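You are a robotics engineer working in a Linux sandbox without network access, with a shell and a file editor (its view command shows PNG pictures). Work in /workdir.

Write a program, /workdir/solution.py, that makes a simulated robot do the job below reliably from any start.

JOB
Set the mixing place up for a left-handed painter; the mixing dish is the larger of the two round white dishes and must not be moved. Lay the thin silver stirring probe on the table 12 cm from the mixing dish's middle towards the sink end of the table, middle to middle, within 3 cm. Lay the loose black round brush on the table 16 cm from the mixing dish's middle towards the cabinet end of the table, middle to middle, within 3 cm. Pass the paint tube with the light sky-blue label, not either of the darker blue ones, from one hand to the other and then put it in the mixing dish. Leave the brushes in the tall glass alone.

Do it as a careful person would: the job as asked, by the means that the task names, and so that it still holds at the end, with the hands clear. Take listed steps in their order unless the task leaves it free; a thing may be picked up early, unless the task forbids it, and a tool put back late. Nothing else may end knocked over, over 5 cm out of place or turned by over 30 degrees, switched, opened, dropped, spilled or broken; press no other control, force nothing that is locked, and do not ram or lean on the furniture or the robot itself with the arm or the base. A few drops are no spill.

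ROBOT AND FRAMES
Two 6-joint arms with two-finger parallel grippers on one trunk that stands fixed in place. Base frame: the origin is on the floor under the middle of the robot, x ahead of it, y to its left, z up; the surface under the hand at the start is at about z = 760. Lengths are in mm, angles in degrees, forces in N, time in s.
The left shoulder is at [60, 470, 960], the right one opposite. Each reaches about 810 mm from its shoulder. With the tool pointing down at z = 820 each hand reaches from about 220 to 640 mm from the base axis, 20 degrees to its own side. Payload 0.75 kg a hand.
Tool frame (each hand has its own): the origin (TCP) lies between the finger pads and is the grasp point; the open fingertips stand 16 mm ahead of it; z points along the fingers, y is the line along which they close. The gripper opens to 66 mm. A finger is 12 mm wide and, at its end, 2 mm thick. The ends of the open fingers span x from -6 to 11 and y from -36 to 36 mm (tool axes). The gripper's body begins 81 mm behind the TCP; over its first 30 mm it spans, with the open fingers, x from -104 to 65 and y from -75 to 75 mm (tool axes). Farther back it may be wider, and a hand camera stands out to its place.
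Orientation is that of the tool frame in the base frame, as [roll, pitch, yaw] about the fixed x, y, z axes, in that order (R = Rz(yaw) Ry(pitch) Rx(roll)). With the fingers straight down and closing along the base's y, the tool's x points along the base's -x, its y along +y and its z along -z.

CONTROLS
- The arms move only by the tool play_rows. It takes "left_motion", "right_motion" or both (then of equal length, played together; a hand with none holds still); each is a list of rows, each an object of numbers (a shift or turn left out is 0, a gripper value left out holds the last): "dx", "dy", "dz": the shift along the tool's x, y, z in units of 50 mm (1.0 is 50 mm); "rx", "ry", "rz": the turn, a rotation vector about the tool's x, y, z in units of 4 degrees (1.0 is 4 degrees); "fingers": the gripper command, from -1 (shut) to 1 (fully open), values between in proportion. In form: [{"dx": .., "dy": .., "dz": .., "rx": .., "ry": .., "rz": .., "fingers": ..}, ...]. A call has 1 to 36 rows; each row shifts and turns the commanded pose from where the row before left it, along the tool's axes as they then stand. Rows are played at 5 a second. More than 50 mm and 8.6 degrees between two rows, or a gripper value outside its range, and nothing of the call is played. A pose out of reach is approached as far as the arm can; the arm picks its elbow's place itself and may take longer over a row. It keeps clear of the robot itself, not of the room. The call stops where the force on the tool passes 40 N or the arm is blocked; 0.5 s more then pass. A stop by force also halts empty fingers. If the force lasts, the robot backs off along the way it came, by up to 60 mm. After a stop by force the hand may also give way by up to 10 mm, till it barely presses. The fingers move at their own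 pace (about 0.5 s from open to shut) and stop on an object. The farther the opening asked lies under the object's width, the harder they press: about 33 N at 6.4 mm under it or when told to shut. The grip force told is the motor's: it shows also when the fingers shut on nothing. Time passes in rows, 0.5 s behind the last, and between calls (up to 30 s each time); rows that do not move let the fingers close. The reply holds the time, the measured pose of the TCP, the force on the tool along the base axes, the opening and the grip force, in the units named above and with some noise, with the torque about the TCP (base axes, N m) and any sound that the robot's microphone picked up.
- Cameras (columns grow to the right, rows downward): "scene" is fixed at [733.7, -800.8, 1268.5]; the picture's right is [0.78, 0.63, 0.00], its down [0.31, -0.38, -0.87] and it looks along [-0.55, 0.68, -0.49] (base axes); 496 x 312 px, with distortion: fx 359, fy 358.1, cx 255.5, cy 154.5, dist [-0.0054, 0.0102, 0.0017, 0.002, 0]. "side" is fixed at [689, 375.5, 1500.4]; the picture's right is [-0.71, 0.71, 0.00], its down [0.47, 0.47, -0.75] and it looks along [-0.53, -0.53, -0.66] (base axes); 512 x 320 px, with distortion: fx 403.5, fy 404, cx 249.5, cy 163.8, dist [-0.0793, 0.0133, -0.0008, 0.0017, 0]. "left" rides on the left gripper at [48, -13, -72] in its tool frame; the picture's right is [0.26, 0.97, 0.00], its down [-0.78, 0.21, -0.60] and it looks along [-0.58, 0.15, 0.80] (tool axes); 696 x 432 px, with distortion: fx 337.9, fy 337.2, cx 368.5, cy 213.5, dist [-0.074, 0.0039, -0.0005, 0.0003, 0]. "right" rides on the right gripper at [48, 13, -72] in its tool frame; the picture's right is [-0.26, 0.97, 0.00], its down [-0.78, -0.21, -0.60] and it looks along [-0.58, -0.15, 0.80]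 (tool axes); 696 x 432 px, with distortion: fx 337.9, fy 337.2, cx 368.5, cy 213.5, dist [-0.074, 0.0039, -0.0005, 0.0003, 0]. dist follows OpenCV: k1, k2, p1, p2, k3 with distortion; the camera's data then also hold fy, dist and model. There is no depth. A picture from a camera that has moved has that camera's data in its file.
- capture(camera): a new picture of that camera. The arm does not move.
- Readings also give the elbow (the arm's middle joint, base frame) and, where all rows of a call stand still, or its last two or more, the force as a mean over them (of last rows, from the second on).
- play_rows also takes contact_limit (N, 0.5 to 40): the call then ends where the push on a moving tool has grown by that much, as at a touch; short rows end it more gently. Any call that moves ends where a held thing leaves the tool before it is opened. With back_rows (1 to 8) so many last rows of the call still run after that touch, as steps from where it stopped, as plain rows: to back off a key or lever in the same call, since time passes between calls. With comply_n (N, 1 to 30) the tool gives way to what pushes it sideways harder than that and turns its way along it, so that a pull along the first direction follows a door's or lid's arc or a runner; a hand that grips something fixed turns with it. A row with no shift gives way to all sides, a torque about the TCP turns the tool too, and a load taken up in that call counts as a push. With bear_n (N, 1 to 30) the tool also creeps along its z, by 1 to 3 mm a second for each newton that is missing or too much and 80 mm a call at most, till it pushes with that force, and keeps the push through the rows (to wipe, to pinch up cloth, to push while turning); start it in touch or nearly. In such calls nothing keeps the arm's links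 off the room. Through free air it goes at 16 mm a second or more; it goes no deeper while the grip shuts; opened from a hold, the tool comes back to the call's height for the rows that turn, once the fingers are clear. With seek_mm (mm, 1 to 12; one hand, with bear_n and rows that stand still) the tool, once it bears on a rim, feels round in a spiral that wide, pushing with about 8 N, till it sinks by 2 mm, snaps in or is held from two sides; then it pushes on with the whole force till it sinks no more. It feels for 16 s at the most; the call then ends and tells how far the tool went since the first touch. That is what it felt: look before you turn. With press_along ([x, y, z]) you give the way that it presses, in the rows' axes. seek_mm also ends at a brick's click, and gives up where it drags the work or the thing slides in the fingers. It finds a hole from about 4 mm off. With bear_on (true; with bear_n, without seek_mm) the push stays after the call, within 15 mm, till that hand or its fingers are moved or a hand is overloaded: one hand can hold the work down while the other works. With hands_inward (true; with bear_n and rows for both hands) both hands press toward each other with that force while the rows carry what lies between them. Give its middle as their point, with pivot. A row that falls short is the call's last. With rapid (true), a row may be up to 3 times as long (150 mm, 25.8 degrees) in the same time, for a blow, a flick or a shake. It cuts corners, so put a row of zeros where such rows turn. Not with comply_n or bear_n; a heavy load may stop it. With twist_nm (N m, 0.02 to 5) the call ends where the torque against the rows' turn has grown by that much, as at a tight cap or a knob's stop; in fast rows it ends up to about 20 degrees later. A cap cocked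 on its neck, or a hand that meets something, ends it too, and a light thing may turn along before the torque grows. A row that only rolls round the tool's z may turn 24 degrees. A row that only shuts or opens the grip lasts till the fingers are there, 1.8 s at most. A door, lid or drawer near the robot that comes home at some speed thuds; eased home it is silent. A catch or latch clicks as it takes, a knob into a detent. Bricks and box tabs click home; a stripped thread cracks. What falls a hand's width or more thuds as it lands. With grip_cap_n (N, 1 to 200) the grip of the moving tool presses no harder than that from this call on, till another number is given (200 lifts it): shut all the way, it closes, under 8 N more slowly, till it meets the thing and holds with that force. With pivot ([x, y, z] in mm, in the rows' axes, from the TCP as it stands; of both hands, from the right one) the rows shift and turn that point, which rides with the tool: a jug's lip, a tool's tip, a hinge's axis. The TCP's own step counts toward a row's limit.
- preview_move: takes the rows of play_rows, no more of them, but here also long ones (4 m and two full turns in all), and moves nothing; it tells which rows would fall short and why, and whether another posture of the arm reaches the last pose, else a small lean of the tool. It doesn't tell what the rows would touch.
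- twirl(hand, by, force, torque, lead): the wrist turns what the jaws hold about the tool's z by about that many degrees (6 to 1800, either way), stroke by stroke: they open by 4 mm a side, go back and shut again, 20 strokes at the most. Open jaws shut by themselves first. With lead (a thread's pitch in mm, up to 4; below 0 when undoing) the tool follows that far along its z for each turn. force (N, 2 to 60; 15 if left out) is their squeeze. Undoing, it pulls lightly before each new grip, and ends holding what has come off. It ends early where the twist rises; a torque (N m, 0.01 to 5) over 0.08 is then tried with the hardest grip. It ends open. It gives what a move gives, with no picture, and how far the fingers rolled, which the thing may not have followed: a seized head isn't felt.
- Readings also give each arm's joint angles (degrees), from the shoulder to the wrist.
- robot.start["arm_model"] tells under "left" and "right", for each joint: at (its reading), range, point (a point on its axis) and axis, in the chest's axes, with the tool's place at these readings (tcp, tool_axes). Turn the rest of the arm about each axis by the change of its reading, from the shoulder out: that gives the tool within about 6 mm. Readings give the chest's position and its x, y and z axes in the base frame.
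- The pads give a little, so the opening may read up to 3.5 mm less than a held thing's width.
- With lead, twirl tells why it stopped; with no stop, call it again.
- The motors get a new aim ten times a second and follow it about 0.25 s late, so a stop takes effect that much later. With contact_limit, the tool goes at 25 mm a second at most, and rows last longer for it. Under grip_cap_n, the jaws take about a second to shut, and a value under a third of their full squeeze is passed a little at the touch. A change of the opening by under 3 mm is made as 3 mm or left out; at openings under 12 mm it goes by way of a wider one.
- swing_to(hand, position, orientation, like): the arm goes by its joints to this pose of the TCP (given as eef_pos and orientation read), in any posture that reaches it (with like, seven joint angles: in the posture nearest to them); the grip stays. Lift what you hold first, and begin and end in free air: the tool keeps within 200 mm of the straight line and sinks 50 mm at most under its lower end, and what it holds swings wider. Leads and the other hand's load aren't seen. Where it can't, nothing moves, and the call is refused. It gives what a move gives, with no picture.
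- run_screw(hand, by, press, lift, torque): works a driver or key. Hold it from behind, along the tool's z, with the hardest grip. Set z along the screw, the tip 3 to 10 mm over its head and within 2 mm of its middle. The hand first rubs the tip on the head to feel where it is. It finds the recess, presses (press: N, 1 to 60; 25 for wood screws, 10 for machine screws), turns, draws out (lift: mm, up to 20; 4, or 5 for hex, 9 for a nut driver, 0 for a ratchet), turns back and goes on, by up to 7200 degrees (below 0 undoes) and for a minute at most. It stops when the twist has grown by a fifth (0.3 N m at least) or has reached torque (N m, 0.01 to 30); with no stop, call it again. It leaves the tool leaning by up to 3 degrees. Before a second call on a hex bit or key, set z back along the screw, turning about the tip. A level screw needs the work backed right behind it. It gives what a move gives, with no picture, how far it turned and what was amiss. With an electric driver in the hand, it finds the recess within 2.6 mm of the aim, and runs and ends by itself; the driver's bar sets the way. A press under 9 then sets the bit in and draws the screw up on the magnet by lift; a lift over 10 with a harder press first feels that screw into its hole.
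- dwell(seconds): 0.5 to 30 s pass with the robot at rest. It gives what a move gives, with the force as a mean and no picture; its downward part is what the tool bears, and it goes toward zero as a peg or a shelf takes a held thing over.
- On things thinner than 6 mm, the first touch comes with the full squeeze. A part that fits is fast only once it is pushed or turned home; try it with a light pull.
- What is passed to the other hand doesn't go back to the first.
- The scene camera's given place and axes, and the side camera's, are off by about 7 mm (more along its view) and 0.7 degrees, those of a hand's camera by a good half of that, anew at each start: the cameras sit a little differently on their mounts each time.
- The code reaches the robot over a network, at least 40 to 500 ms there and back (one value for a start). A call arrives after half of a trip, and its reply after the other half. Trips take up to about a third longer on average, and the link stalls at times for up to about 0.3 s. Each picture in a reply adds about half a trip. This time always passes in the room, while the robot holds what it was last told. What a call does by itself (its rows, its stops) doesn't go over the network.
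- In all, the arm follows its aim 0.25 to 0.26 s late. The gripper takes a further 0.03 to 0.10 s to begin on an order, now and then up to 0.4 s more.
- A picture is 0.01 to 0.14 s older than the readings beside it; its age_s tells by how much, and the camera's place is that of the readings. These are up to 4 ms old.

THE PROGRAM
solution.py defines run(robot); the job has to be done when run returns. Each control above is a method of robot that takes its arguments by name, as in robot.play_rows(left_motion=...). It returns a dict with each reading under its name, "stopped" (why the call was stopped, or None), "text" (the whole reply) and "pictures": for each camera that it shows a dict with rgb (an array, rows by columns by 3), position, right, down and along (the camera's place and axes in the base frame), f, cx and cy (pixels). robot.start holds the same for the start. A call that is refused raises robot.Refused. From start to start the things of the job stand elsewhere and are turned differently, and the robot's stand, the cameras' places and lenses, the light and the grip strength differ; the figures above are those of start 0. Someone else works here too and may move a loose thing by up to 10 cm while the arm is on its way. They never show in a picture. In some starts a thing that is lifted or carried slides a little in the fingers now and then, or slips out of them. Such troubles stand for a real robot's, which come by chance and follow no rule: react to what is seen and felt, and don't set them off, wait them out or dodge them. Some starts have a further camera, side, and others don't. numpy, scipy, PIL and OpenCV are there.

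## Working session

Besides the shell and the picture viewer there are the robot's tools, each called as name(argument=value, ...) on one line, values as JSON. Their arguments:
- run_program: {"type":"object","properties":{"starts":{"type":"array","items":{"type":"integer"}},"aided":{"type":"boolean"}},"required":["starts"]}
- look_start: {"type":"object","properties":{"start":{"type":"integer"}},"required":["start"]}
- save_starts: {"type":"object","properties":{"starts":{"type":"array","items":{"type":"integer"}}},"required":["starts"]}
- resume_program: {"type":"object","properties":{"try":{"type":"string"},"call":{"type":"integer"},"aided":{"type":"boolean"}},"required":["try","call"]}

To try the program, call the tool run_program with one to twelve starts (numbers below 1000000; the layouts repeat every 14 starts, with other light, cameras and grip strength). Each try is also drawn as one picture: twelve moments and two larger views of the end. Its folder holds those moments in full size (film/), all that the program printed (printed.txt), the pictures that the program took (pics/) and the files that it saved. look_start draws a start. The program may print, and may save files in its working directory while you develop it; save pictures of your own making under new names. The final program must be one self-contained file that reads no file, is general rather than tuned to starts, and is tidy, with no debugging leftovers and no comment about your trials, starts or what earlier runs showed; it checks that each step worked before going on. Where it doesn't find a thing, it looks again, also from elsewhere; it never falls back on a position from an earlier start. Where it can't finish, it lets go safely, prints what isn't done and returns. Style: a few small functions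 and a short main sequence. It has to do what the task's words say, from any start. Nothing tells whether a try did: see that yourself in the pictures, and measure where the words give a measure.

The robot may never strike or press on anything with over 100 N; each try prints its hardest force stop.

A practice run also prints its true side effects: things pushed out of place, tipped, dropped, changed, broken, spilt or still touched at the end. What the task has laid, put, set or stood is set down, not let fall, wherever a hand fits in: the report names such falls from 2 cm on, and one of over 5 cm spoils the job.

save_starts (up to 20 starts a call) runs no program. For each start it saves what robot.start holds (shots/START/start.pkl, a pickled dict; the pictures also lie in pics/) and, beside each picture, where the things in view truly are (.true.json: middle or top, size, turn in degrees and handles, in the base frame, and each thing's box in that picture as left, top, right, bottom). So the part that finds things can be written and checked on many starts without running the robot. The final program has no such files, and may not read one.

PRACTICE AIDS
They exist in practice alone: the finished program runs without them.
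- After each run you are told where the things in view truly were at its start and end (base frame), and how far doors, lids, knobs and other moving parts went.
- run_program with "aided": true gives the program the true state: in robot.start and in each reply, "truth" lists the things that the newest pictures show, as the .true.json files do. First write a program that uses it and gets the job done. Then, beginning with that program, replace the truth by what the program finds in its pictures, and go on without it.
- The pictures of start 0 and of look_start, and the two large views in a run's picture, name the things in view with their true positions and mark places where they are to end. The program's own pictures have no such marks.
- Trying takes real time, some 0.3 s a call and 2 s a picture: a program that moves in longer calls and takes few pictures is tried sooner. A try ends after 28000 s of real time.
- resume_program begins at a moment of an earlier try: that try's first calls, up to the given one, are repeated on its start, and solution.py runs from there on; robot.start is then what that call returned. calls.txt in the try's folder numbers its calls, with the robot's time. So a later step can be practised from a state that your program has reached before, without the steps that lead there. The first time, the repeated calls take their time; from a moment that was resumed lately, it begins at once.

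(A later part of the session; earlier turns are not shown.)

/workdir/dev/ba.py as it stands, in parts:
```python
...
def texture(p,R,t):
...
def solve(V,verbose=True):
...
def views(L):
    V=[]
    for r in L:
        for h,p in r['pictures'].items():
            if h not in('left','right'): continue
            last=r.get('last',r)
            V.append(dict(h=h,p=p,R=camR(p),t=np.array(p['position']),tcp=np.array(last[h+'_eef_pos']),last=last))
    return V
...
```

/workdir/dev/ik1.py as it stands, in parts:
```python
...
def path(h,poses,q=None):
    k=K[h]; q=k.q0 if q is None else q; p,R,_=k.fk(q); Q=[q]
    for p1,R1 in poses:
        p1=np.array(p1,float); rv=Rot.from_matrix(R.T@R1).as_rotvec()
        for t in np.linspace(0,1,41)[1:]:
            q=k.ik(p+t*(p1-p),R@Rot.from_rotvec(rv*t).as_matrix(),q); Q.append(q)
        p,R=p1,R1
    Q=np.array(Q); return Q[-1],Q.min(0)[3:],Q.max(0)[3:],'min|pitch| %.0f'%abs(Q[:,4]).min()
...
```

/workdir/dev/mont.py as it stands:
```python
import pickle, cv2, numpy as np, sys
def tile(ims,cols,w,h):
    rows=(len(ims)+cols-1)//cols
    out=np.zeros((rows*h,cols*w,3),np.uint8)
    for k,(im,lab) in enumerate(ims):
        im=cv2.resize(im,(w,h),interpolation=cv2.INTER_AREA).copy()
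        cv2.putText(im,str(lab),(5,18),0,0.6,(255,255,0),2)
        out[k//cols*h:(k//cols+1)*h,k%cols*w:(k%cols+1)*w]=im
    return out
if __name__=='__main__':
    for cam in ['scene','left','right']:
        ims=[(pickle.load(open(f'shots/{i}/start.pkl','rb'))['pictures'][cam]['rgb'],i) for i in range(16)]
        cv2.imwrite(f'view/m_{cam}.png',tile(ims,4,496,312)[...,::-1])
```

View /workdir/view/a.png

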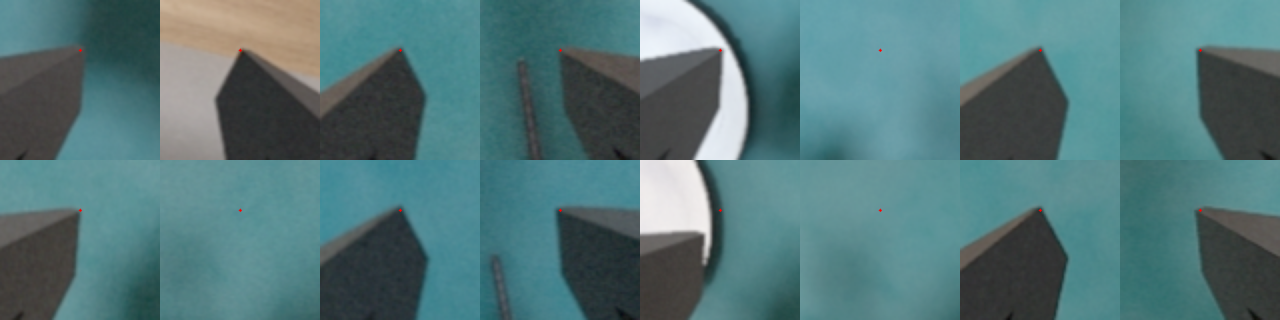

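```bash
cd /workdir; mkdir -p src; cat > src/a_head.py <<'E'
"""Set the mixing place up for a left-handed painter.

The mottled mat serves as a calibration target: every hand picture is registered on it, which gives
the true pose of the hand. Things are found in top-down warps of those pictures.
Lengths are in mm, angles in degrees, and all poses are true poses in the base frame.
"""
from collections import namedtuple

import cv2
import numpy as np
from scipy.optimize import least_squares
from scipy.spatial.transform import Rotation

TABLE = 760.0
TIP = 16.0                                   # fingertips ahead of the TCP
OPEN = 66.0
UP = np.array([0.0, 0.0, 1.0])
SINKWARD = np.array([0.0, 1.0])              # the sink is on the robot's left, the cabinet on its right


class Trouble(Exception):
    """A step did not work."""


# ---------------------------------------------------------------- geometry

def turn(vector):
    return Rotation.from_rotvec(vector, degrees=True).as_matrix()


def turn_of(matrix):
    return Rotation.from_matrix(matrix).as_rotvec(degrees=True)


def heading(angle):
    return np.array([np.cos(np.radians(angle)), np.sin(np.radians(angle))])


def bearing(vector):
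    return np.degrees(np.arctan2(vector[1], vector[0]))


def wrap(angle):
    return (angle + 180) % 360 - 180


def attitude(yaw=0.0, tilt=0.0, spin=0.0):
    """Tool axes: fingers down, raised by tilt towards the heading yaw, then spun about themselves."""
    return turn([0, 0, yaw]) @ turn([0, -tilt, 0]) @ np.diag([-1.0, 1.0, -1.0]) @ turn([0, 0, spin])


class Chain:
    """Kinematics of one arm."""

    JOINTS = [0, 1, 3, 4, 5, 6]

    def __init__(self, model, chest):
        self.zero, self.limits, points, axes = (
            np.array(model[key], float)[self.JOINTS] for key in ("at", "range", "point", "axis"))
        self.points = points + chest
        self.axes = axes / np.linalg.norm(axes, axis=1, keepdims=True)
        self.tcp = np.array(model["tcp"]) + chest
        self.tool = Rotation.from_matrix(np.transpose(model["tool_axes"])).as_matrix()
        self.shoulder = self.points[1]
        self.hand_length = np.linalg.norm(self.tcp - self.points[4])

    def forward(self, joints):
        """Position, axes and Jacobian (mm and degrees per degree) of the tool."""
        rot, shift, axes, points = np.eye(3), np.zeros(3), [], []
        for axis, point, step in zip(self.axes, self.points, turn(self.axes * (joints - self.zero)[:, None])):
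            axes.append(rot @ axis)
            points.append(rot @ point + shift)
            shift, rot = shift + rot @ (point - step @ point), rot @ step
        tcp = rot @ self.tcp + shift
        return tcp, rot @ self.tool, np.vstack([np.radians(np.cross(axes, tcp - points)).T, np.transpose(axes)])

    def stretch(self, position, axes):
        """Distance from the shoulder to the wrist."""
        return np.linalg.norm(position - self.hand_length * axes[:, 2] - self.shoulder)

    def inverse(self, position, axes):
        """Joint angles for a pose, with the elbow up and the wrist bent downwards, or None."""
        if self.stretch(position, axes) > 600:
            return None
        azimuth = bearing(position - self.hand_length * axes[:, 2] - self.shoulder)
        joints = np.array([azimuth * self.axes[0, 2], 10.0, 90.0, 0.0, 80.0, 0.0])
        start, first, _ = self.forward(joints)
        swing = np.cross(first[:, 2], axes[:, 2])
        swing *= np.degrees(np.arccos(np.clip(first[:, 2] @ axes[:, 2], -1, 1))) / (np.linalg.norm(swing) + 1e-9)
        spin = turn_of((turn(swing) @ first).T @ axes)
        for part in np.minimum(np.arange(1, 13) / 8, 1):
            now, now_axes, jacobian = self.forward(joints)
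            aim = turn(swing * part) @ first @ turn(spin * part)
            miss = np.r_[start + part * (position - start) - now, turn_of(aim @ now_axes.T)]
            joints = joints + np.linalg.lstsq(jacobian, miss, rcond=None)[0]
        joints[5] = wrap(joints[5])
        within = np.all((joints > self.limits[:, 0] + 4) & (joints < self.limits[:, 1] - 4))
        return joints if within and np.abs(miss).max() < 0.5 else None


E
cat > src/b_view.py <<'E'
# ---------------------------------------------------------------- pictures

def saturation(rgb):
    """How teal each pixel is; shadows leave this unchanged."""
    level = (rgb[..., 1] + rgb[..., 2]) / 2
    return (level - rgb[..., 0]) / (level + 2)


def grow(mask, radius):
    disc = cv2.getStructuringElement(cv2.MORPH_ELLIPSE, (2 * radius + 1, 2 * radius + 1))
    return cv2.dilate(mask.astype(np.uint8), disc) > 0


def smooth(image, sigma, weight=None):
    if weight is None:
        return cv2.GaussianBlur(image.astype(np.float32), (0, 0), sigma)
    return smooth(image * weight, sigma) / (smooth(weight, sigma) + 1e-6)


def plane(corner, shape, step, z):
    """Points of a level grid: rows run along x, columns along y."""
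    rows, columns = np.indices(shape, np.float32)
    return np.dstack([corner[0] + step * rows, corner[1] + step * columns, np.full(shape, z, np.float32)])


class View:
    """A hand picture with the error of the hand's pose as read (shift of the TCP and turn about it)."""

    def __init__(self, arm, picture):
        self.arm, self.picture, self.joints = arm, picture, arm.joints()
        self.tcp, self.tool, self.jacobian = arm.chain.forward(self.joints)
        self.given = Rotation.from_matrix(
            np.transpose([picture["right"], picture["down"], picture["along"]])).as_matrix()
        self.error = np.zeros(6)
        self.rgb = smooth(picture["rgb"], 0.7)
        tealness = saturation(smooth(self.rgb, 1.0))
        likely = (tealness > 0.35) & (self.rgb[..., 1] > 35)
        self.mat_colour = np.median(self.rgb[likely], axis=0) if likely.any() else np.array([30.0, 100, 100])
        self.mat_tealness = saturation(self.mat_colour)
        self.tealness = tealness / self.mat_tealness

    def camera(self):
        rot = turn(self.error[3:])
        lever = self.picture["position"] + self.tool @ self.arm.mount - self.tcp
        return self.tcp + self.error[:3] + rot @ lever, rot @ self.given

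    def lens(self, points):
        """Pixels of points given in the camera's axes."""
        picture = self.picture
        k1, k2, p1, p2 = picture["dist"][:4]
        x, y = np.moveaxis(points[..., :2] / np.maximum(points[..., 2:], 1e-3), -1, 0)
        x, y = np.clip(x, -1.6, 1.6), np.clip(y, -1.6, 1.6)
        r2 = x * x + y * y
        gain = 1 + k1 * r2 + k2 * r2 * r2
        u = (x * gain + 2 * p1 * x * y + p2 * (r2 + 2 * x * x)) * picture["f"] + picture["cx"]
        v = (y * gain + 2 * p2 * x * y + p1 * (r2 + 2 * y * y)) * picture["fy"] + picture["cy"]
        return np.stack([u, v], -1).astype(np.float32)

    def pixels(self, points):
        place, axes = self.camera()
        return self.lens((points - place) @ axes)

    def warp(self, points, *images):
        """Sample images at a grid of points; the first result marks the points that are well seen."""
        place, _ = self.camera()
        pixels = self.pixels(points)
        seen = cv2.remap((~self.arm.fingers).astype(np.float32), pixels, None, cv2.INTER_LINEAR) > 0.99
        seen &= np.linalg.norm(points - place, axis=-1) < 2.4 * (place[2] - points[..., 2])
        return [seen] + [cv2.remap(image, pixels, None, cv2.INTER_LINEAR) for image in images]


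def calibrate_fingers(arm, views):
    """Find the open fingers in the pictures, and from their tips the camera's place on the hand."""
    scenery = np.percentile([np.maximum(v.tealness, (v.rgb[..., 1] - 50) / 80) for v in views], 70, axis=0)
    _, labels = cv2.connectedComponents(grow(~grow(scenery > 0.62, 1), 1).astype(np.uint8))
    view = views[0]
    corners = np.array([[6.0, -OPEN / 2, TIP], [6.0, OPEN / 2, TIP]])
    in_camera = lambda shift: (view.tcp + (corners - shift) @ view.tool.T - view.picture["position"]) @ view.given
    fingers, tips = np.zeros(labels.shape, bool), []
    for side, (u, v) in zip((-1, 1), view.lens(in_camera(np.zeros(3))).astype(int)):
        root = labels[v + 50:v + 90, u + 60 * side - 20:u + 60 * side + 20]
        if not root.any():
            raise Trouble(f"the {arm.name} camera does not show the fingers")
        finger = labels == np.bincount(root[root > 0]).argmax()
        rows, columns = np.nonzero(finger)
        pointing = -side * columns * (0.6 if side == arm.side else 1.0) - rows
        pointing[np.hypot(columns - u, rows - v) > 75] = -np.inf
        best = pointing > pointing.max() - 1.5
        tips.append([columns[best].mean(), rows[best].mean()])
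        fingers |= finger
    misfit = lambda shift: np.r_[(view.lens(in_camera(shift)) - tips).ravel(), shift / 8]
    arm.mount = least_squares(misfit, np.full(3, 0.5), diff_step=0.05).x
    arm.fingers = grow(fingers, 4)


# ---------------------------------------------------------------- true poses, from the mat's mottling

class Atlas:
    """All hand pictures, registered on each other, and what they tell about the arms' errors."""

    STEP = 2.0
    GRID = plane((160, -860), (360, 640), STEP, TABLE)
    JOINT_SPREAD = np.array([1.0, 1.0, 1.5, 2.5, 2.5, 3.0])
    SMOOTH_SPREAD = np.array([2.0, 2.0, 2.0, 0.4, 0.4, 0.4])
    LOOSE_SPREAD = np.array([1.0, 1.0, 1.0, 0.25, 0.25, 0.25])

    def __init__(self):
        self.views, self.links, self.weights = [], {}, np.zeros(0)
        self.prior = np.zeros((0, 0))

    def covariance(self, arm, joints, jacobian):
        """Of the pose error at a posture with that of every view: joint offsets plus a smooth rest."""
        blocks = [np.zeros((6, 0))]
        for view in self.views:
            near = np.exp(-0.5 * np.sum(((joints - view.joints) / [40, 30, 40, 60, 50, 120]) ** 2))
            block = jacobian * self.JOINT_SPREAD ** 2 @ view.jacobian.T + np.diag(near * self.SMOOTH_SPREAD ** 2)
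            blocks.append(block * (view.arm is arm))
        return np.hstack(blocks)

    def error(self, arm, joints):
        return self.covariance(arm, joints, arm.chain.forward(joints)[2]) @ self.weights

    def mottling(self, view):
        """The mat's texture seen from above, and where it is visible."""
        tint = view.rgb[..., 2] / (view.rgb[..., 1] + 1) - view.mat_colour[2] / view.mat_colour[1]
        other = (view.tealness < 0.68) | (view.rgb[..., 1] < 22) | (np.abs(smooth(tint, 1.5)) > 0.15)
        seen, tealness, mat = view.warp(self.GRID, view.tealness, (~grow(other, 4)).astype(np.float32))
        mat = (seen & (mat > 0.99)).astype(np.float32)
        return np.clip(smooth(tealness, 1, mat) - smooth(tealness, 6, mat), -0.07, 0.07) * mat, mat

    def match(self, first, second, reach, half=13):
        """Pairs of points where patches of two textures agree with one homography."""
        cover = np.minimum(*(cv2.blur(texture[1], (2 * half + 1,) * 2) for texture in (first, second)))
        padded = np.pad(second[0], reach)
        pairs = []
        for i, j in np.argwhere(cover[half:-half:half, half:-half:half] > 0.8) * half:
            size = 2 * half + 1
            fit = cv2.matchTemplate(padded[i:i + size + 2 * reach, j:j + size + 2 * reach],
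                                    first[0][i:i + size, j:j + size], cv2.TM_CCOEFF_NORMED)
            _, peak, _, (column, row) = cv2.minMaxLoc(fit)
            if peak > 0.55 and 0 < min(row, column) and max(row, column) < 2 * reach:
                low, high = fit[[row - 1, row], [column, column - 1]], fit[[row + 1, row], [column, column + 1]]
                shift = np.array([row, column]) - reach + (low - high) / (2 * (low + high - 2 * peak) - 1e-9)
                point = self.GRID[i + half, j + half]
                pairs.append([point, point + np.r_[shift * self.STEP, 0]])
        if len(pairs) < 7:
            return None
        pairs = np.array(pairs)
        _, agree = cv2.findHomography(pairs[:, 0, :2].copy(), pairs[:, 1, :2].copy(), cv2.RANSAC, 2.0)
        return pairs[agree[:, 0] > 0] if agree is not None and agree.sum() >= 7 else None

    def link(self, index, reach):
        """Match one view with the earlier ones that share the most mat with it."""
        view = self.views[index]
        view.texture = self.mottling(view)
        shared = [np.vdot(view.texture[1], other.texture[1]) for other in self.views[:index]]
        for other in np.argsort(shared)[::-1][:4]:
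            pairs = self.match(view.texture, self.views[other].texture, reach)
            self.links.pop((index, other), None)
            if pairs is not None:
                cameras = view.camera(), self.views[other].camera()
                self.links[index, other] = [(pairs[:, k] - place) @ axes for k, (place, axes) in enumerate(cameras)]

    @staticmethod
    def landing(view, camera, rays):
        """Where rays meet the table, and the derivatives of that and of the camera's height by the error."""
        place, axes = camera
        rays = rays @ axes.T
        points = place + rays * (TABLE - place[2]) / rays[:, 2:]
        levers = np.vstack([points, place]) - view.tcp - view.error[:3]
        spins = np.radians(np.cross(np.eye(3), levers[:, None])).transpose(0, 2, 1)
        motion = np.concatenate([np.broadcast_to(np.eye(3), spins.shape), spins], axis=2)
        slope = motion[:-1, :2] - (rays[:, :2] / rays[:, 2:])[:, :, None] * motion[:-1, 2:]
        return points[:, :2].ravel(), slope.reshape(-1, 6), motion[-1, 2]

    def adjust(self):
        """Gauss-Newton steps on the errors of all views."""
        stiffness = np.linalg.inv(self.prior)
        errors = np.concatenate([view.error for view in self.views])
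        for _ in range(4):
            normal, gradient = stiffness.copy(), stiffness @ errors
            cameras = [view.camera() for view in self.views]
            for pair, rays in self.links.items():
                (a, slope_a, rise_a), (b, slope_b, rise_b) = (
                    self.landing(self.views[k], cameras[k], ray) for k, ray in zip(pair, rays))
                height = sum(cameras[k][0][2] - TABLE for k in pair)
                noise = height / 600
                miss = (a - b) / noise
                slope = np.hstack([slope_a, -slope_b]) / noise - np.outer(miss, np.r_[rise_a, rise_b]) / height
                trusted = slope.T / (1 + (miss / 2) ** 2)
                cells = np.concatenate([np.arange(6) + 6 * k for k in pair])
                normal[np.ix_(cells, cells)] += trusted @ slope
                gradient[cells] += trusted @ miss
            errors = errors - np.linalg.solve(normal, gradient)
            for view, error in zip(self.views, errors.reshape(-1, 6)):
                view.error = error
        self.weights = stiffness @ errors

    def add(self, view):
        view.error = self.error(view.arm, view.joints)
        known = sum(self.views[index].arm is view.arm for index in {pair[0] for pair in self.links})
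        self.views.append(view)
        row = self.covariance(view.arm, view.joints, view.jacobian)
        self.prior = np.block([[self.prior, row[:, :-6].T], [row[:, :-6], row[:, -6:] + np.diag(self.LOOSE_SPREAD ** 2)]])
        for reach in (24, 10, 4) if known < 3 else (10, 4):
            self.link(len(self.views) - 1, reach)
            self.adjust()
        for other in self.views if known < 3 else [view]:
            other.texture = self.mottling(other)


E
cat > dev/off.py <<'E'
import sys, pickle, time, types
import numpy as np
np.set_printoptions(precision=1,suppress=True,linewidth=200)
def load(*parts):
    m=types.ModuleType('sol'); exec(compile(''.join(open(f'/workdir/src/{p}.py').read() for p in parts),'sol','exec'),m.__dict__); return m
class FakeArm:
    def __init__(s,S,start,h):
        s.name=h; s.side=1 if h=='left' else -1; s.chain=S.Chain(start['arm_model'][h],np.array(start['chest position'])); s.mount=np.zeros(3)
    def joints(s): return np.array(s.last[s.name+'_joint angles'])[s.chain.JOINTS]
def views_of(S,L):
    arms={h:FakeArm(S,L[0],h) for h in('left','right')}; V=[]
    for r in L[1:]:
        for h,p in r['pictures'].items():
            if h in arms:
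                arms[h].last=r['last']; v=S.View(arms[h],p); v.last=r['last']; V.append(v)
    return arms,V
if __name__=='__main__':
    S=load('a_head','b_view')
    for st in sys.argv[1:]:
        L=pickle.load(open(f'runs/005_start{st}/log.pkl','rb')); arms,V=views_of(S,L)
        for a in arms.values(): S.calibrate_fingers(a,[v for v in V if v.arm is a][:4]); print(st,a.name,a.mount)
        A=S.Atlas(); t=time.time(); P=[]
        for v in V: P.append(A.error(v.arm,v.joints)); A.add(v); v.first=v.error.copy()
        print('time',time.time()-t)
        for k,v in enumerate(V):
            n=sum(len(r[0]) for p,r in A.links.items() if k in p)
            if st==sys.argv[1]: print(v.arm.name[0],v.tcp.round(),n,'err',v.error,'innov',v.first-P[k])
        pickle.dump([(v.arm.name,v.joints,v.jacobian,v.error,v.tcp,v.tool,v.last,sum(len(r[0]) for p,r in A.links.items() if k in p)) for k,v in enumerate(V)],open(f'runs/005_start{st}/err.pkl','wb'))
E
python3 dev/off.py 3 8 9 16
```

```text
3 left [1.  1.7 1.5]
3 right [-0.4  0.6 -3. ]
time 28.536368370056152
r [ 333. -519.  977.] 0 err [-0.5  2.7  7.6 -0.6  0.4  1.9] innov [0. 0. 0. 0. 0. 0.]
r [ 326. -355.  983.] 24 err [-2.2  2.7  6.3  0.4 -0.2  2.3] innov [-0. -0. -0. -0.  0.  0.]
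r [ 385. -474.  820.] 32 err [ 4.2  7.   8.4 -3.1  1.1  1.5] innov [ 0.  0.  0.  0. -0. -0.]
r [ 373. -385.  885.] 0 err [ 0.7  0.3  4.2 -0.8 -0.3  2. ] innov [ 0.  0.  0.  0. -0.  0.]
r [ 332. -181.  989.] 55 err [ 2.7 -0.4  2.1 -0.2 -1.4  0.3] innov [-0. -0. -0. -0.  0.  0.]
r [ 328. -101.  951.] 123 err [ 5.  -2.7  6.9 -0.5 -1.   2.3] innov [12.3 -2.3  0.7 -1.  -2.7 -0.3]
r [ 419. -194.  886.] 186 err [ 8.1 -4.6  0.2 -1.7 -1.2 -0.2] innov [-9.3 -1.8  1.1  0.   3.   0.8]
r [ 425. -197.  835.] 81 err [ 7.8 -5.2  1.2 -1.7 -1.2  0.2] innov [-4.2 -4.8 -0.9  0.5 -0.5 -1.2]
r [330. -37. 845.] 24 err [ 2.   1.3  1.5 -1.  -1.   1.1] innov [ -8.    0.2 -11.2  -0.8   0.2  -1. ]
r [330. -28. 815.] 0 err [ 4.  -0.5  3.8 -0.9 -1.   1.5] innov [-0.7  0.2 -0.4 -0.1 -0.   0. ]
r [394.  48. 840.] 0 err [ 1.5  0.4  2.9 -1.3 -1.4  1.1] innov [-0.1 -0.  -0.2 -0.  -0.   0. ]
r [333. -96. 894.] 40 err [-2.1  0.1 -1.4 -0.7 -1.2  1.6] innov [ 0.5 -0.4  0.1  0.  -0.  -0.1]
r [332. -42. 912.] 0 err [-4.1  5.1  6.   0.8 -1.9  2.2] innov [-0.6  0.6  0.2  0.1 -0.   0.1]
r [375. -11. 903.] 0 err [-3.8  4.5  5.1  0.5 -2.   2. ] innov [-0.  -0.1 -0.2 -0.   0.  -0. ]
r [335. -98. 937.] 44 err [ 0.5 -1.6 -0.8 -0.8 -1.8  0.6] innov [ 0.4 -0.3  0.1  0.  -0.  -0.1]
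r [ 300. -249.  983.] 72 err [-3.6 -2.8  4.8  0.3 -1.3  2.9] innov [-3.7 -2.7  0.6  1.3 -0.8  0.8]
l [330. 154. 985.] 23 err [ -6.1 -11.2  -9.9   4.2  -2.1   0.8] innov [ 0. -0.  0. -0. -0.  0.]
l [329.  99. 951.] 147 err [ -7.  -13.8  -2.3   3.2  -4.    1. ] innov [-13.2 -18.2  -8.9   2.5  -2.4   2.6]
l [422. 194. 886.] 0 err [ -3.9 -13.7  -3.7   3.1  -2.5   0.3] innov [-1.  -1.4 -0.6 -0.2  0.1  0.2]
l [424. 197. 836.] 0 err [ -4.2 -14.   -3.2   2.7  -2.4  -0.3] innov [ 0.2  0.4  0.8  0.   0.  -0. ]
l [331.  35. 843.] 25 err [-11.3 -17.6  -0.6   2.6  -3.7   0.3] innov [ 0.6  0.1 -0.3 -0.  -0.1 -0.2]
l [330.  28. 816.] 13 err [-12.4 -16.4  -0.6   1.6  -3.7   1.4] innov [-1.3 -2.1  9.6  0.4 -1.2  1.1]
l [396. -48. 846.] 16 err [-18.1 -16.9  -1.9   1.1  -2.4  -0.2] innov [11.   4.7 -1.5  1.3 -2.1 -1.6]
l [332.  96. 887.] 85 err [ -8.9 -13.8  -2.8   1.8  -2.8  -0.2] innov [-1.5  2.6 -0.1  0.8 -0.4 -0.3]
l [333.  42. 908.] 58 err [-17.9  -5.8  -8.5   3.2   0.5  -3.9] innov [ 3.8  8.8 -1.5  1.3 -1.8 -0.2]
l [375.  12. 905.] 73 err [-12.5 -11.3  -9.7   2.9   0.2  -4.1] innov [ 4.7 -4.2 -1.5  0.3 -0.2 -1.6]
l [335.  97. 938.] 58 err [ -4.5 -10.2  -2.1   2.   -2.4   1.3] innov [ 3.1  3.1  1.3 -0.2  0.4  0.9]
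l [302. 248. 983.] 21 err [ 2.5 -6.2 -7.3  3.3 -2.   0.4] innov [ 0.  -0.3 -1.6 -0.   0.3  0.1]
8 left [ 2.6  1.5 -2.2]
8 right [-8.  -0.6  3.4]
time 20.006625652313232
9 left [-5.8 -0.2  0.3]
9 right [-5.7  1.3  1.4]
time 24.17750573158264
16 left [ -3.9   7.3 -18.4]
16 right [-2.6  4.5 -0.2]
time 22.103035926818848
```

```bash
cd /workdir; cat > dev/tex.py <<'E'
import sys; sys.path.insert(0,'dev')
from off import *
import cv2
from mont import tile
S=load('a_head','b_view'); ims=[]
for st in (3,16):
    L=pickle.load(open(f'runs/005_start{st}/log.pkl','rb')); arms,V=views_of(S,L)
    for a in arms.values(): S.calibrate_fingers(a,[v for v in V if v.arm is a][:4])
    A=S.Atlas()
    for k in (1,4,6):
        t,m=A.mottling(V[k]); ims.append((np.dstack([np.clip(128+t*1800,0,255)*m]*3).astype(np.uint8)[:250,150:500],f'{st} {k}'))
    vs=[v for v in V if v.arm.name=='left'][:4]
    sc=np.percentile([np.maximum(v.tealness, (v.rgb[..., 1] - 50) / 80) for v in vs], 70, axis=0)
    ims.append((np.dstack([np.clip(sc*200,0,255)]*3).astype(np.uint8),'scenery'))
    for v in [V[4],vs[0],vs[1],vs[2]]: ims.append((v.picture['rgb'],''))
cv2.imwrite('view/a.png',tile(ims,4,420,280)[...,::-1])
E
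python3 dev/tex.py
```

```text
(no output)
```

View /workdir/view/a.png

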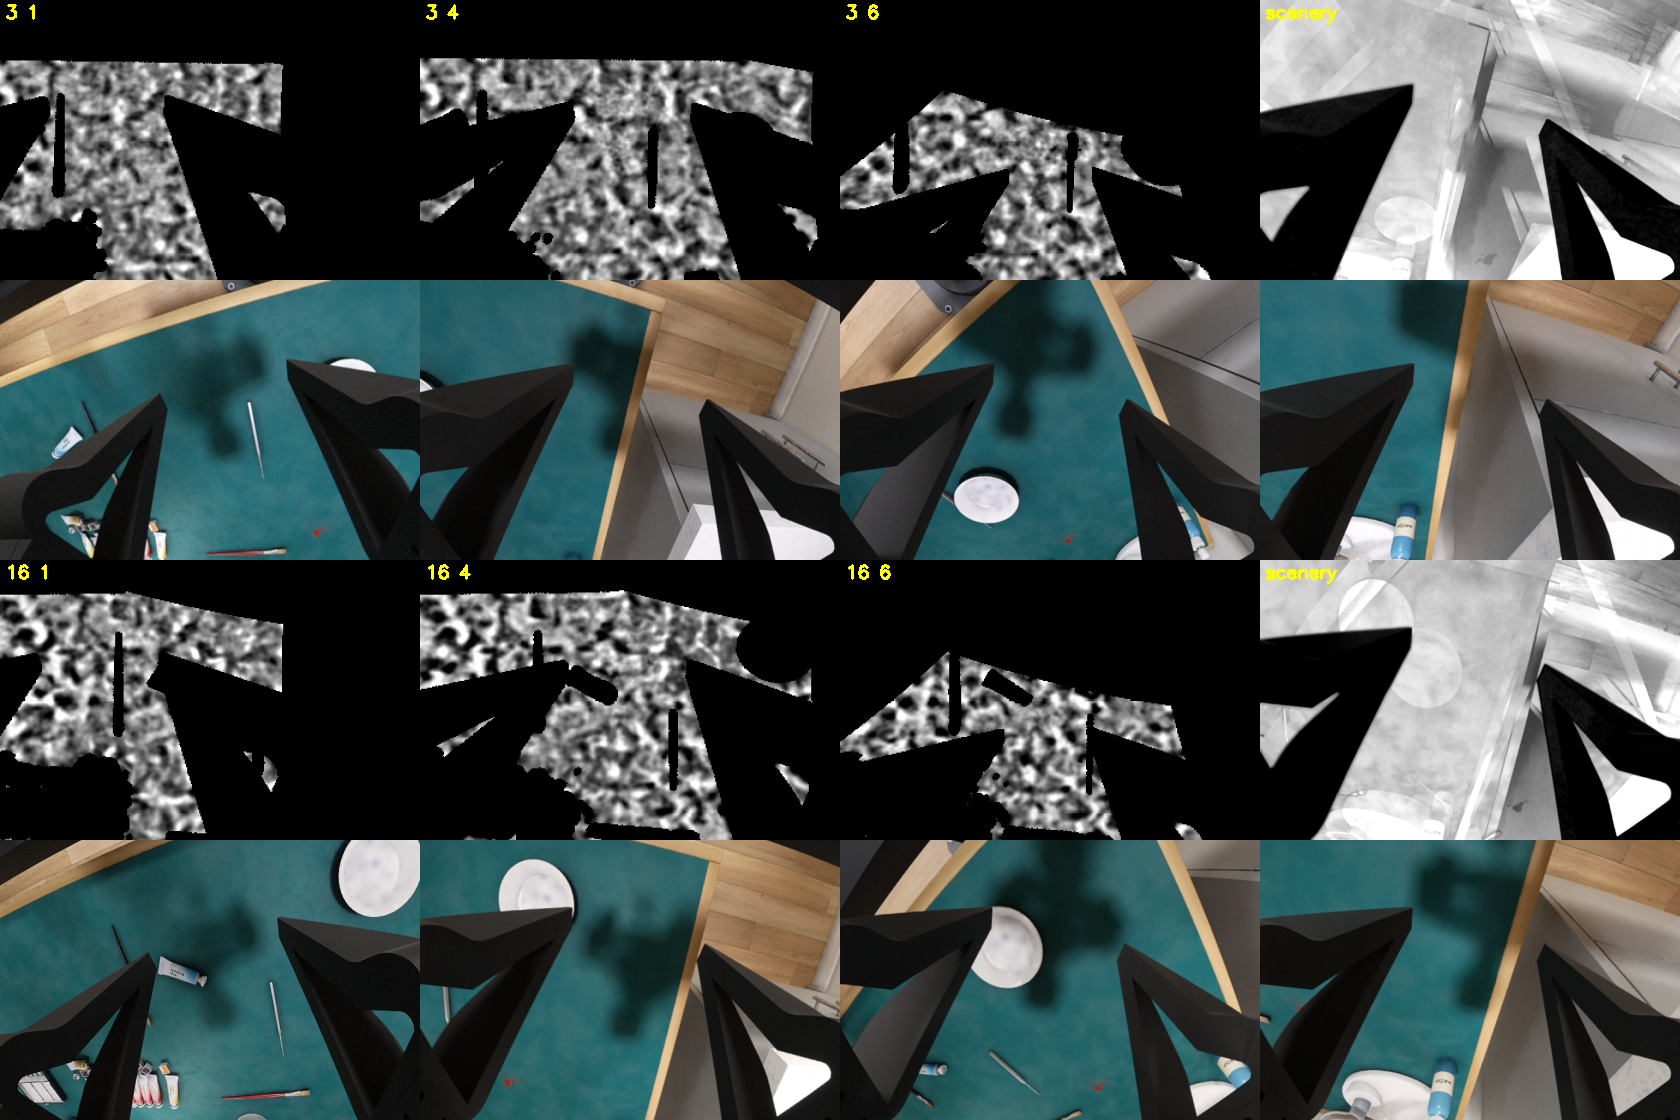

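```bash
cd /workdir; cat > dev/tex2.py <<'E'
import sys; sys.path.insert(0,'dev')
from off import *
import cv2, ba
S=load('a_head','b_view'); sm=S.smooth
for st in (3,8,9):
    L=pickle.load(open(f'runs/005_start{st}/log.pkl','rb')); arms,V=views_of(S,L)
    for a in arms.values(): S.calibrate_fingers(a,[v for v in V if v.arm is a][:4])
    A=S.Atlas(); idx=[0,1,3,4,5,6,7,11,14,15]; 
    def feats(v,name):
        _,mat=S.Atlas.mottling(A,v)
        _,r,g,b=v.warp(A.GRID,*[np.log(sm(v.rgb[...,c],1.0)+4) for c in range(3)]); g=(g+b)/2
        kind,s1,s2,clip=name
        x={'s':r-g,'g':g,'r':r,'m':r-0.5*g}[kind]
        t=sm(x,s1,mat)-sm(x,s2,mat)
        if clip>0: sd=np.median(abs(t[mat>0]))*1.5; t=np.clip(t,-clip*sd,clip*sd)
        else: t=t/np.sqrt(sm(t*t,5,mat)+1e-6)
        return (t*mat).astype(np.float32),mat
    A.mottling=lambda v:feats(v,('m',1.3,7,0))
    V=[V[k] for k in idx]
    for v in V: A.add(v)
    for k in range(1,len(V)): A.link(k,6)
    A.adjust()
    print(st,[sum(len(r[0]) for p,r in A.links.items() if k in p) for k in range(len(V))])
    for name in [('s',1,6,2),('s',1.5,10,2),('g',1,6,2),('g',1,4,0),('g',0.7,3,0),('r',1,6,2),('r',1,6,0),('r',1.5,8,0),('m',1.3,7,0),('m',1,5,0)]:
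        T=[feats(v,name) for v in V]; E=[]
        for a in range(len(V)):
            for b in range(a): E+=[(np.linalg.norm(q[0]-q[1]),q[2]) for q in ba.match(T[a],T[b],10,13,0)]
        E=np.array(E); g=E[:,0]<3
        print('  ',name,len(E),'good %.2f med %.2f ncc good %.2f bad %.2f'%(g.mean(),np.median(E[g,0]),np.median(E[g,1]),np.median(E[~g,1])))
E
python3 dev/tex2.py
```

```text
3 [32, 167, 68, 258, 106, 140, 91, 41, 85, 152]
   ('s', 1, 6, 2) 2194 good 0.92 med 0.88 ncc good 0.89 bad 0.79
   ('s', 1.5, 10, 2) 2185 good 0.88 med 1.08 ncc good 0.93 bad 0.84
   ('g', 1, 6, 2) 1851 good 0.65 med 1.49 ncc good 0.72 bad 0.56
   ('g', 1, 4, 0) 1952 good 0.69 med 1.48 ncc good 0.59 bad 0.48
   ('g', 0.7, 3, 0) 2004 good 0.66 med 1.52 ncc good 0.45 bad 0.36
   ('r', 1, 6, 2) 2092 good 0.84 med 1.04 ncc good 0.86 bad 0.61
   ('r', 1, 6, 0) 2098 good 0.86 med 1.01 ncc good 0.84 bad 0.62
   ('r', 1.5, 8, 0) 2057 good 0.80 med 1.19 ncc good 0.90 bad 0.69
   ('m', 1.3, 7, 0) 2145 good 0.87 med 1.03 ncc good 0.88 bad 0.69
   ('m', 1, 5, 0) 2168 good 0.91 med 0.93 ncc good 0.84 bad 0.67
8 [52, 160, 53, 224, 72, 69, 68, 153, 162, 89]
   ('s', 1, 6, 2) 1697 good 0.85 med 0.86 ncc good 0.92 bad 0.88
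   ('s', 1.5, 10, 2) 1689 good 0.79 med 1.06 ncc good 0.94 bad 0.88
   ('g', 1, 6, 2) 1401 good 0.60 med 1.15 ncc good 0.88 bad 0.64
   ('g', 1, 4, 0) 1502 good 0.69 med 1.02 ncc good 0.80 bad 0.58
   ('g', 0.7, 3, 0) 1553 good 0.73 med 0.95 ncc good 0.71 bad 0.50
   ('r', 1, 6, 2) 1607 good 0.74 med 0.98 ncc good 0.91 bad 0.78
   ('r', 1, 6, 0) 1607 good 0.77 med 0.94 ncc good 0.90 bad 0.79
   ('r', 1.5, 8, 0) 1552 good 0.71 med 1.10 ncc good 0.93 bad 0.79
   ('m', 1.3, 7, 0) 1638 good 0.79 med 1.00 ncc good 0.92 bad 0.83
   ('m', 1, 5, 0) 1668 good 0.83 med 0.85 ncc good 0.89 bad 0.83
9 [49, 129, 40, 110, 49, 172, 83, 91, 224, 137]
   ('s', 1, 6, 2) 2158 good 0.87 med 1.02 ncc good 0.90 bad 0.85
   ('s', 1.5, 10, 2) 2142 good 0.81 med 1.21 ncc good 0.93 bad 0.85
   ('g', 1, 6, 2) 1844 good 0.66 med 1.35 ncc good 0.80 bad 0.61
   ('g', 1, 4, 0) 1990 good 0.73 med 1.31 ncc good 0.71 bad 0.54
   ('g', 0.7, 3, 0) 2046 good 0.75 med 1.28 ncc good 0.58 bad 0.42
   ('r', 1, 6, 2) 2078 good 0.81 med 1.09 ncc good 0.88 bad 0.77
   ('r', 1, 6, 0) 2088 good 0.83 med 1.05 ncc good 0.87 bad 0.77
   ('r', 1.5, 8, 0) 2023 good 0.79 med 1.24 ncc good 0.90 bad 0.80
   ('m', 1.3, 7, 0) 2109 good 0.83 med 1.09 ncc good 0.90 bad 0.82
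   ('m', 1, 5, 0) 2137 good 0.86 med 1.00 ncc good 0.86 bad 0.79
```

```bash
cd /workdir; python3 - <<'E'
s=open('src/b_view.py').read()
s=s.replace("for _ in range(4):\n            normal","for tolerance in (50, 10, 3, 2):\n            normal").replace("(miss / 2) ** 2","(miss / tolerance) ** 2")
s=s.replace("half:-half:half] > 0.8)","half:-half:half] > 0.7)")
open('src/b_view.py','w').write(s)
s=open('dev/off.py').read()
s=s.replace("        for k,v in enumerate(V):\n            n=","""        ms=[np.median(abs(A.landing(V[a],V[a].camera(),r[0])[0]-A.landing(V[b],V[b].camera(),r[1])[0])) for (a,b),r in A.links.items()]
        print('links',len(ms),np.percentile(ms,[50,90,100]).round(2).tolist(),[sum(len(r[0]) for p,r in A.links.items() if k in p) for k in range(len(V))])
        for k,v in enumerate(V):
            n=""")
open('dev/off.py','w').write(s)
E
python3 dev/off.py 3 8 9 16
```

```text
3 left [1.  1.7 1.5]
3 right [-0.4  0.6 -3. ]
time 21.052071571350098
links 45 [0.91, 3.21, 10.4] [0, 45, 34, 7, 110, 126, 184, 0, 57, 22, 43, 227, 94, 110, 126, 73, 128, 222, 44, 18, 41, 22, 59, 169, 96, 86, 156, 51]
r [ 333. -519.  977.] 0 err [-7.7  0.6 -9.4  0.1  1.6  1.7] innov [0. 0. 0. 0. 0. 0.]
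r [ 326. -355.  983.] 45 err [ -4.4  -3.  -13.5   0.4   1.3   2.9] innov [-0.  0. -0. -0.  0. -0.]
r [ 385. -474.  820.] 34 err [-12.3   5.1  -6.    1.2   0.4   1.1] innov [-0.  0. -0.  0.  0. -0.]
r [ 373. -385.  885.] 7 err [-10.7  -9.5  -8.1  -0.8   1.    2. ] innov [ 0.  0.  0.  0. -0.  0.]
r [ 332. -181.  989.] 110 err [  5.2  -5.4 -11.1  -1.6   0.9  -2.3] innov [11.2 -2.3 -5.  -1.1 -3.5 -1.2]
r [ 328. -101.  951.] 126 err [ 12.1  -8.2 -20.3  -3.3  -2.3  -2. ] innov [ 4.3 -3.4 10.1 -0.2 -1.3  0.1]
r [ 419. -194.  886.] 184 err [  0.9 -14.2  -8.7  -2.1  -0.8   0.2] innov [-8.9  3.5 -0.6  0.3  2.2  1.1]
r [ 425. -197.  835.] 0 err [-5.9 -8.5 -4.8 -1.3 -0.8  0.8] innov [-0.  0. -0. -0.  0.  0.]
r [330. -37. 845.] 57 err [-7.2 -1.6 -1.2 -1.5 -1.6 -0.7] innov [-0.9  1.9 -9.7 -0.7 -0.5 -0.6]
r [330. -28. 815.] 22 err [ 5.1 -7.9 -5.7 -1.5 -2.5 -1.2] innov [-1.5  5.7  3.5  1.3 -0.5  0.4]
r [394.  48. 840.] 43 err [-12.5  -7.8  -4.4   0.2  -1.5   0.3] innov [-1.  -1.5 -3.3  0.   0.5 -0.2]
r [333. -96. 894.] 227 err [-4.2 -2.5 -3.6 -1.9 -1.1  0.3] innov [-10.3   8.1   5.2   0.4   0.5   0. ]
r [332. -42. 912.] 94 err [-10.3  -4.1  -4.7  -0.5   0.4   2.1] innov [ 1.8  2.  -2.2 -0.9 -0.3 -0.1]
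r [375. -11. 903.] 110 err [-9.6 -2.6 -4.1 -0.9 -0.9  2.1] innov [-2.5  2.2  1.7 -0.3  0.3 -0.4]
r [335. -98. 937.] 126 err [-11.8  -8.   -2.9  -1.3  -2.6   2.7] innov [-1.7  5.3  4.3  0.2 -0.4  1.4]
r [ 300. -249.  983.] 73 err [  5.1 -16.4 -15.5  -0.1   0.2   2.9] innov [ 9.3 -9.6 -5.3  1.3  0.2  0.7]
l [330. 154. 985.] 128 err [ 8.9 -6.2 -4.3  4.9 -3.1 -0.2] innov [-1.4  2.3 10.6  6.5 -3.1  1.6]
l [329.  99. 951.] 222 err [-5.2  2.   2.9  1.9 -4.9 -0.2] innov [ 3.8 -2.3 -6.7 -0.9 -0.1 -2.2]
l [422. 194. 886.] 44 err [-4.8 -4.4  0.8  3.2 -1.5 -0.5] innov [-5.4  4.7  1.1 -1.1  2.1  2.6]
l [424. 197. 836.] 18 err [-6.6 -7.   1.3  2.8 -1.9 -1.1] innov [-3.3 -0.4 -0.9 -0.3 -0.4  0.4]
l [331.  35. 843.] 41 err [-3.2 -2.5  3.   2.3 -4.  -1.2] innov [10.  -0.6 -3.2  0.7 -0.5 -2.2]
l [330.  28. 816.] 22 err [-11.2  -2.9   2.2   2.   -3.9  -0.6] innov [-4.9 -1.7 -2.8  0.4 -0.2  0.3]
l [396. -48. 846.] 59 err [-12.  -12.7  -2.4   1.5  -2.8  -1.9] innov [-5.4  3.  -1.7  0.2 -0.6 -0.9]
l [332.  96. 887.] 169 err [ -5.  -11.    2.9   2.7  -3.5  -1.2] innov [-0.1 -7.9  1.3 -0.4 -1.6 -1.8]
l [333.  42. 908.] 96 err [-18.5  -8.6  -8.2   3.    0.7  -5.1] innov [-2.1  2.6 -1.9  2.   0.3  1.1]
l [375.  12. 905.] 86 err [-18.2 -10.6  -8.7   3.2   0.5  -3.8] innov [ 1.1  0.2 -0.2 -0.2 -0.2 -0.5]
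l [335.  97. 938.] 156 err [ 0.5 -3.7  5.1  2.7 -3.9 -1.1] innov [ 3.   1.5  3.8  0.7 -0.8 -0.8]
l [302. 248. 983.] 51 err [ 2.3  4.4  3.7  4.6 -4.1 -0.3] innov [-1.8  3.5  2.4  0.  -1.3 -0.2]
8 left [ 2.6  1.5 -2.2]
8 right [-8.  -0.6  3.4]
time 18.329384326934814
links 37 [1.4, 3.39, 4.98] [0, 22, 0, 0, 211, 110, 21, 0, 24, 25, 16, 113, 0, 0, 124, 90, 180, 337, 99, 63, 59, 18, 72, 214, 165, 212, 245, 66]
9 left [-5.8 -0.2  0.3]
9 right [-5.7  1.3  1.4]
time 13.913971424102783
links 54 [1.21, 3.43, 5.4] [25, 168, 46, 72, 338, 135, 159, 64, 113, 61, 71, 261, 23, 25, 240, 403, 198, 85, 60, 56, 61, 0, 102, 128, 107, 129, 169, 87]
16 left [ -3.9   7.3 -18.4]
16 right [-2.6  4.5 -0.2]
time 13.676538228988647
links 45 [1.22, 3.18, 7.01] [111, 146, 32, 19, 301, 278, 124, 112, 140, 43, 82, 335, 0, 0, 230, 164, 273, 143, 48, 40, 45, 43, 55, 133, 0, 0, 169, 0]
```

```bash
cd /workdir; python3 - <<'E'
s=open('src/b_view.py').read()
a=s.index("    def mottling"); b=s.index("    def match")
s=s[:a]+'''    def mottling(self, view):
        """The mat's texture seen from above, where it is visible, and the camera pose that was assumed."""
        if view.texture is None or np.abs((view.error - view.texture.error) / self.SMOOTH_SPREAD).max() > 0.7:
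            tint = view.rgb[..., 2] / (view.rgb[..., 1] + 1) - view.mat_colour[2] / view.mat_colour[1]
            other = (view.tealness < 0.68) | (view.rgb[..., 1] < 22) | (np.abs(smooth(tint, 1.5)) > 0.15)
            seen, tealness, mat = view.warp(self.GRID, view.tealness, (~grow(other, 4)).astype(np.float32))
            mat = (seen & (mat > 0.99)).astype(np.float32)
            image = np.clip(smooth(tealness, 1, mat) - smooth(tealness, 5, mat), -0.06, 0.06) * mat
            view.texture = Texture(image, mat, view.error, view.camera())
        return view.texture

'''+s[b:]
a=s.index("    def link("); b=s.index("    @staticmethod")
s=s[:a]+'''    def link(self, index, reach):
        """Match one view with the earlier ones that share the most mat with it."""
        mine = self.mottling(self.views[index])
        shared = [np.vdot(mine.mat, other.texture.mat) for other in self.views[:index]]
        for other in np.argsort(shared)[::-1][:4]:
            theirs = self.mottling(self.views[other])
            pairs = self.match(mine, theirs, reach)
            self.links.pop((index, other), None)
            if pairs is not None:
                self.links[index, other] = [(pairs[:, k] - place) @ axes
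                                            for k, (place, axes) in enumerate((mine.camera, theirs.camera))]

'''+s[b:]
s=s.replace("texture[1], (2","texture.mat, (2").replace("second[0]","second.image").replace("first[0][i","first.image[i")
s=s.replace("""        for other in self.views if known < 3 else [view]:
            other.texture = self.mottling(other)
""","")
s=s.replace("        self.error = np.zeros(6)\n","        self.error, self.texture = np.zeros(6), None\n")
s=s.replace("class Atlas:",'Texture = namedtuple("Texture", "image mat error camera")\n\n\nclass Atlas:')
open('src/b_view.py','w').write(s)
E
python3 dev/off.py 3 8 9 16
```

```text
3 left [1.  1.7 1.5]
3 right [-0.4  0.6 -3. ]
time 13.328334093093872
links 95 [0.34, 0.46, 0.72] [158, 514, 151, 176, 915, 906, 510, 209, 158, 84, 145, 532, 209, 216, 665, 502, 274, 489, 95, 44, 154, 80, 85, 281, 134, 155, 280, 79]
r [ 333. -519.  977.] 158 err [-2.  -2.5  1.8 -2.3 -0.6  1.4] innov [0. 0. 0. 0. 0. 0.]
r [ 326. -355.  983.] 514 err [ 0.7 -3.1  1.4 -2.2 -1.2  1.2] innov [ 1.7 -9.3  1.5 -2.7 -0.7  0.2]
r [ 385. -474.  820.] 151 err [ 0.5 -3.   1.9 -1.4 -0.6  1.9] innov [-1.9 -0.7 -2.7  0.6 -0.5 -0.1]
r [ 373. -385.  885.] 176 err [ 0.4  2.3  1.1 -2.1 -0.7  1.7] innov [-1.1  1.5 -1.8 -0.5  0.1  0. ]
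r [ 332. -181.  989.] 915 err [ 1.4 -1.6  0.8 -1.8 -1.9  0.8] innov [ 0.4  0.5  1.6  0.  -0.1  0.2]
r [ 328. -101.  951.] 906 err [ 2.7 -2.6  1.1 -1.2 -2.4  0.8] innov [-0.  -1.2  0.9  0.1 -0.3 -0.1]
r [ 419. -194.  886.] 510 err [ 0.2 -0.8  1.5 -1.8 -1.7  1.3] innov [-1.3  0.1 -0.6 -0.2 -0.  -0. ]
r [ 425. -197.  835.] 209 err [-0.8 -0.8  1.9 -1.7 -1.6  1.7] innov [-1.4 -0.9  0.1 -0.1 -0.   0.1]
r [330. -37. 845.] 158 err [ 0.6  0.3  0.2 -1.5 -2.3  1.3] innov [-0.6 -0.2 -2.8 -0.6 -0.4  0.1]
r [330. -28. 815.] 84 err [ 2.6 -4.3  0.5 -0.9 -2.4  1.5] innov [ 0.8 -2.2  0.1  0.1 -0.2 -0.1]
r [394.  48. 840.] 145 err [-0.3 -1.6 -1.7 -0.9 -2.4  1.2] innov [ 0.7 -0.7 -1.9  0.2  0.  -0.1]
r [333. -96. 894.] 532 err [-0.3  0.5 -0.1 -1.5 -2.1  1.4] innov [-0.9  0.9 -0.6 -0.2 -0.1  0.1]
r [332. -42. 912.] 209 err [-4.6  0.6 -1.9 -1.7 -1.2  2. ] innov [ 1.2 -0.8  0.7 -0.4 -0.1 -0. ]
r [375. -11. 903.] 216 err [-4.4  1.4 -2.  -1.8 -1.3  1.7] innov [ 0.5  0.1  0.6 -0.3  0.1 -0.1]
r [335. -98. 937.] 665 err [ 0.2  0.5  0.3 -1.6 -2.2  1.1] innov [-0.2  0.2 -0.5 -0.1 -0.  -0.1]
r [ 300. -249.  983.] 502 err [ 1.2 -1.8  0.5 -1.8 -1.9  1.1] innov [-0.6 -0.2 -0.3 -0.  -0.1  0. ]
l [330. 154. 985.] 274 err [ 3.4 -1.  -4.3  4.5 -4.4  0.6] innov [ 2.9 -2.3 -5.5  4.5 -4.4  0.6]
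l [329.  99. 951.] 489 err [ 4.1 -2.   1.7  3.4 -5.1  0.6] innov [0.4 2.5 3.4 0.5 0.2 0.2]
l [422. 194. 886.] 95 err [ 4.  -2.6  0.4  3.5 -3.6 -0.7] innov [ 0.1  0.6 -0.3 -0.1  0.1 -0.2]
l [424. 197. 836.] 44 err [ 3.7 -4.1  0.3  3.  -3.3 -1.5] innov [ 0.4  0.1 -0.3 -0.1 -0.  -0.1]
l [331.  35. 843.] 154 err [ 3.4 -5.6 -0.5  2.3 -4.5 -0.4] innov [ 2.2 -1.3 -1.5  0.3  0.1  0. ]
l [330.  28. 816.] 80 err [ 2.6 -3.9  0.2  2.3 -4.4 -0.5] innov [ 0.2  1.1 -0.3  0.2  0.1  0.2]
l [396. -48. 846.] 85 err [-4.9 -6.8 -1.   1.2 -3.3 -1. ] innov [ 0.1  1.5 -2.1 -0.1 -0.2 -0.1]
l [332.  96. 887.] 281 err [ 2.  -6.4 -0.8  2.4 -3.8 -0.9] innov [ 0.2 -1.3 -0.7  0.4  0.   0.1]
l [333.  42. 908.] 134 err [-13.7  -5.2  -6.4   3.2  -0.1  -3.7] innov [1.7 2.2 0.7 0.7 0.1 0.1]
l [375.  12. 905.] 155 err [-13.7  -6.5  -6.8   3.4  -0.3  -3.1] innov [ 0.2 -0.   1.3  0.2  0.1  0.2]
l [335.  97. 938.] 280 err [ 2.8 -5.5 -0.2  2.6 -4.  -0.1] innov [-0.2 -0.8 -0.2  0.1  0.1  0.1]
l [302. 248. 983.] 79 err [ 6.5  0.5 -1.9  4.1 -3.9  0.1] innov [ 0.2 -0.7 -0.3  0.  -0.2  0.1]
8 left [ 2.6  1.5 -2.2]
8 right [-8.  -0.6  3.4]
time 12.096068382263184
links 95 [0.32, 0.47, 0.6] [190, 409, 88, 193, 950, 978, 451, 152, 186, 66, 149, 517, 169, 182, 781, 483, 532, 488, 182, 128, 109, 54, 152, 291, 323, 310, 360, 167]
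9 left [-5.8 -0.2  0.3]
9 right [-5.7  1.3  1.4]
time 12.23435091972351
links 97 [0.32, 0.47, 0.66] [208, 517, 155, 205, 1041, 973, 548, 254, 189, 135, 218, 526, 266, 354, 732, 636, 460, 404, 156, 119, 141, 15, 132, 271, 301, 254, 317, 173]
16 left [ -3.9   7.3 -18.4]
16 right [-2.6  4.5 -0.2]
time 12.79223346710205
links 89 [0.31, 0.5, 0.69] [228, 444, 107, 214, 759, 1074, 357, 118, 155, 106, 214, 419, 173, 209, 528, 420, 545, 454, 225, 128, 150, 87, 134, 390, 75, 75, 392, 220]
```

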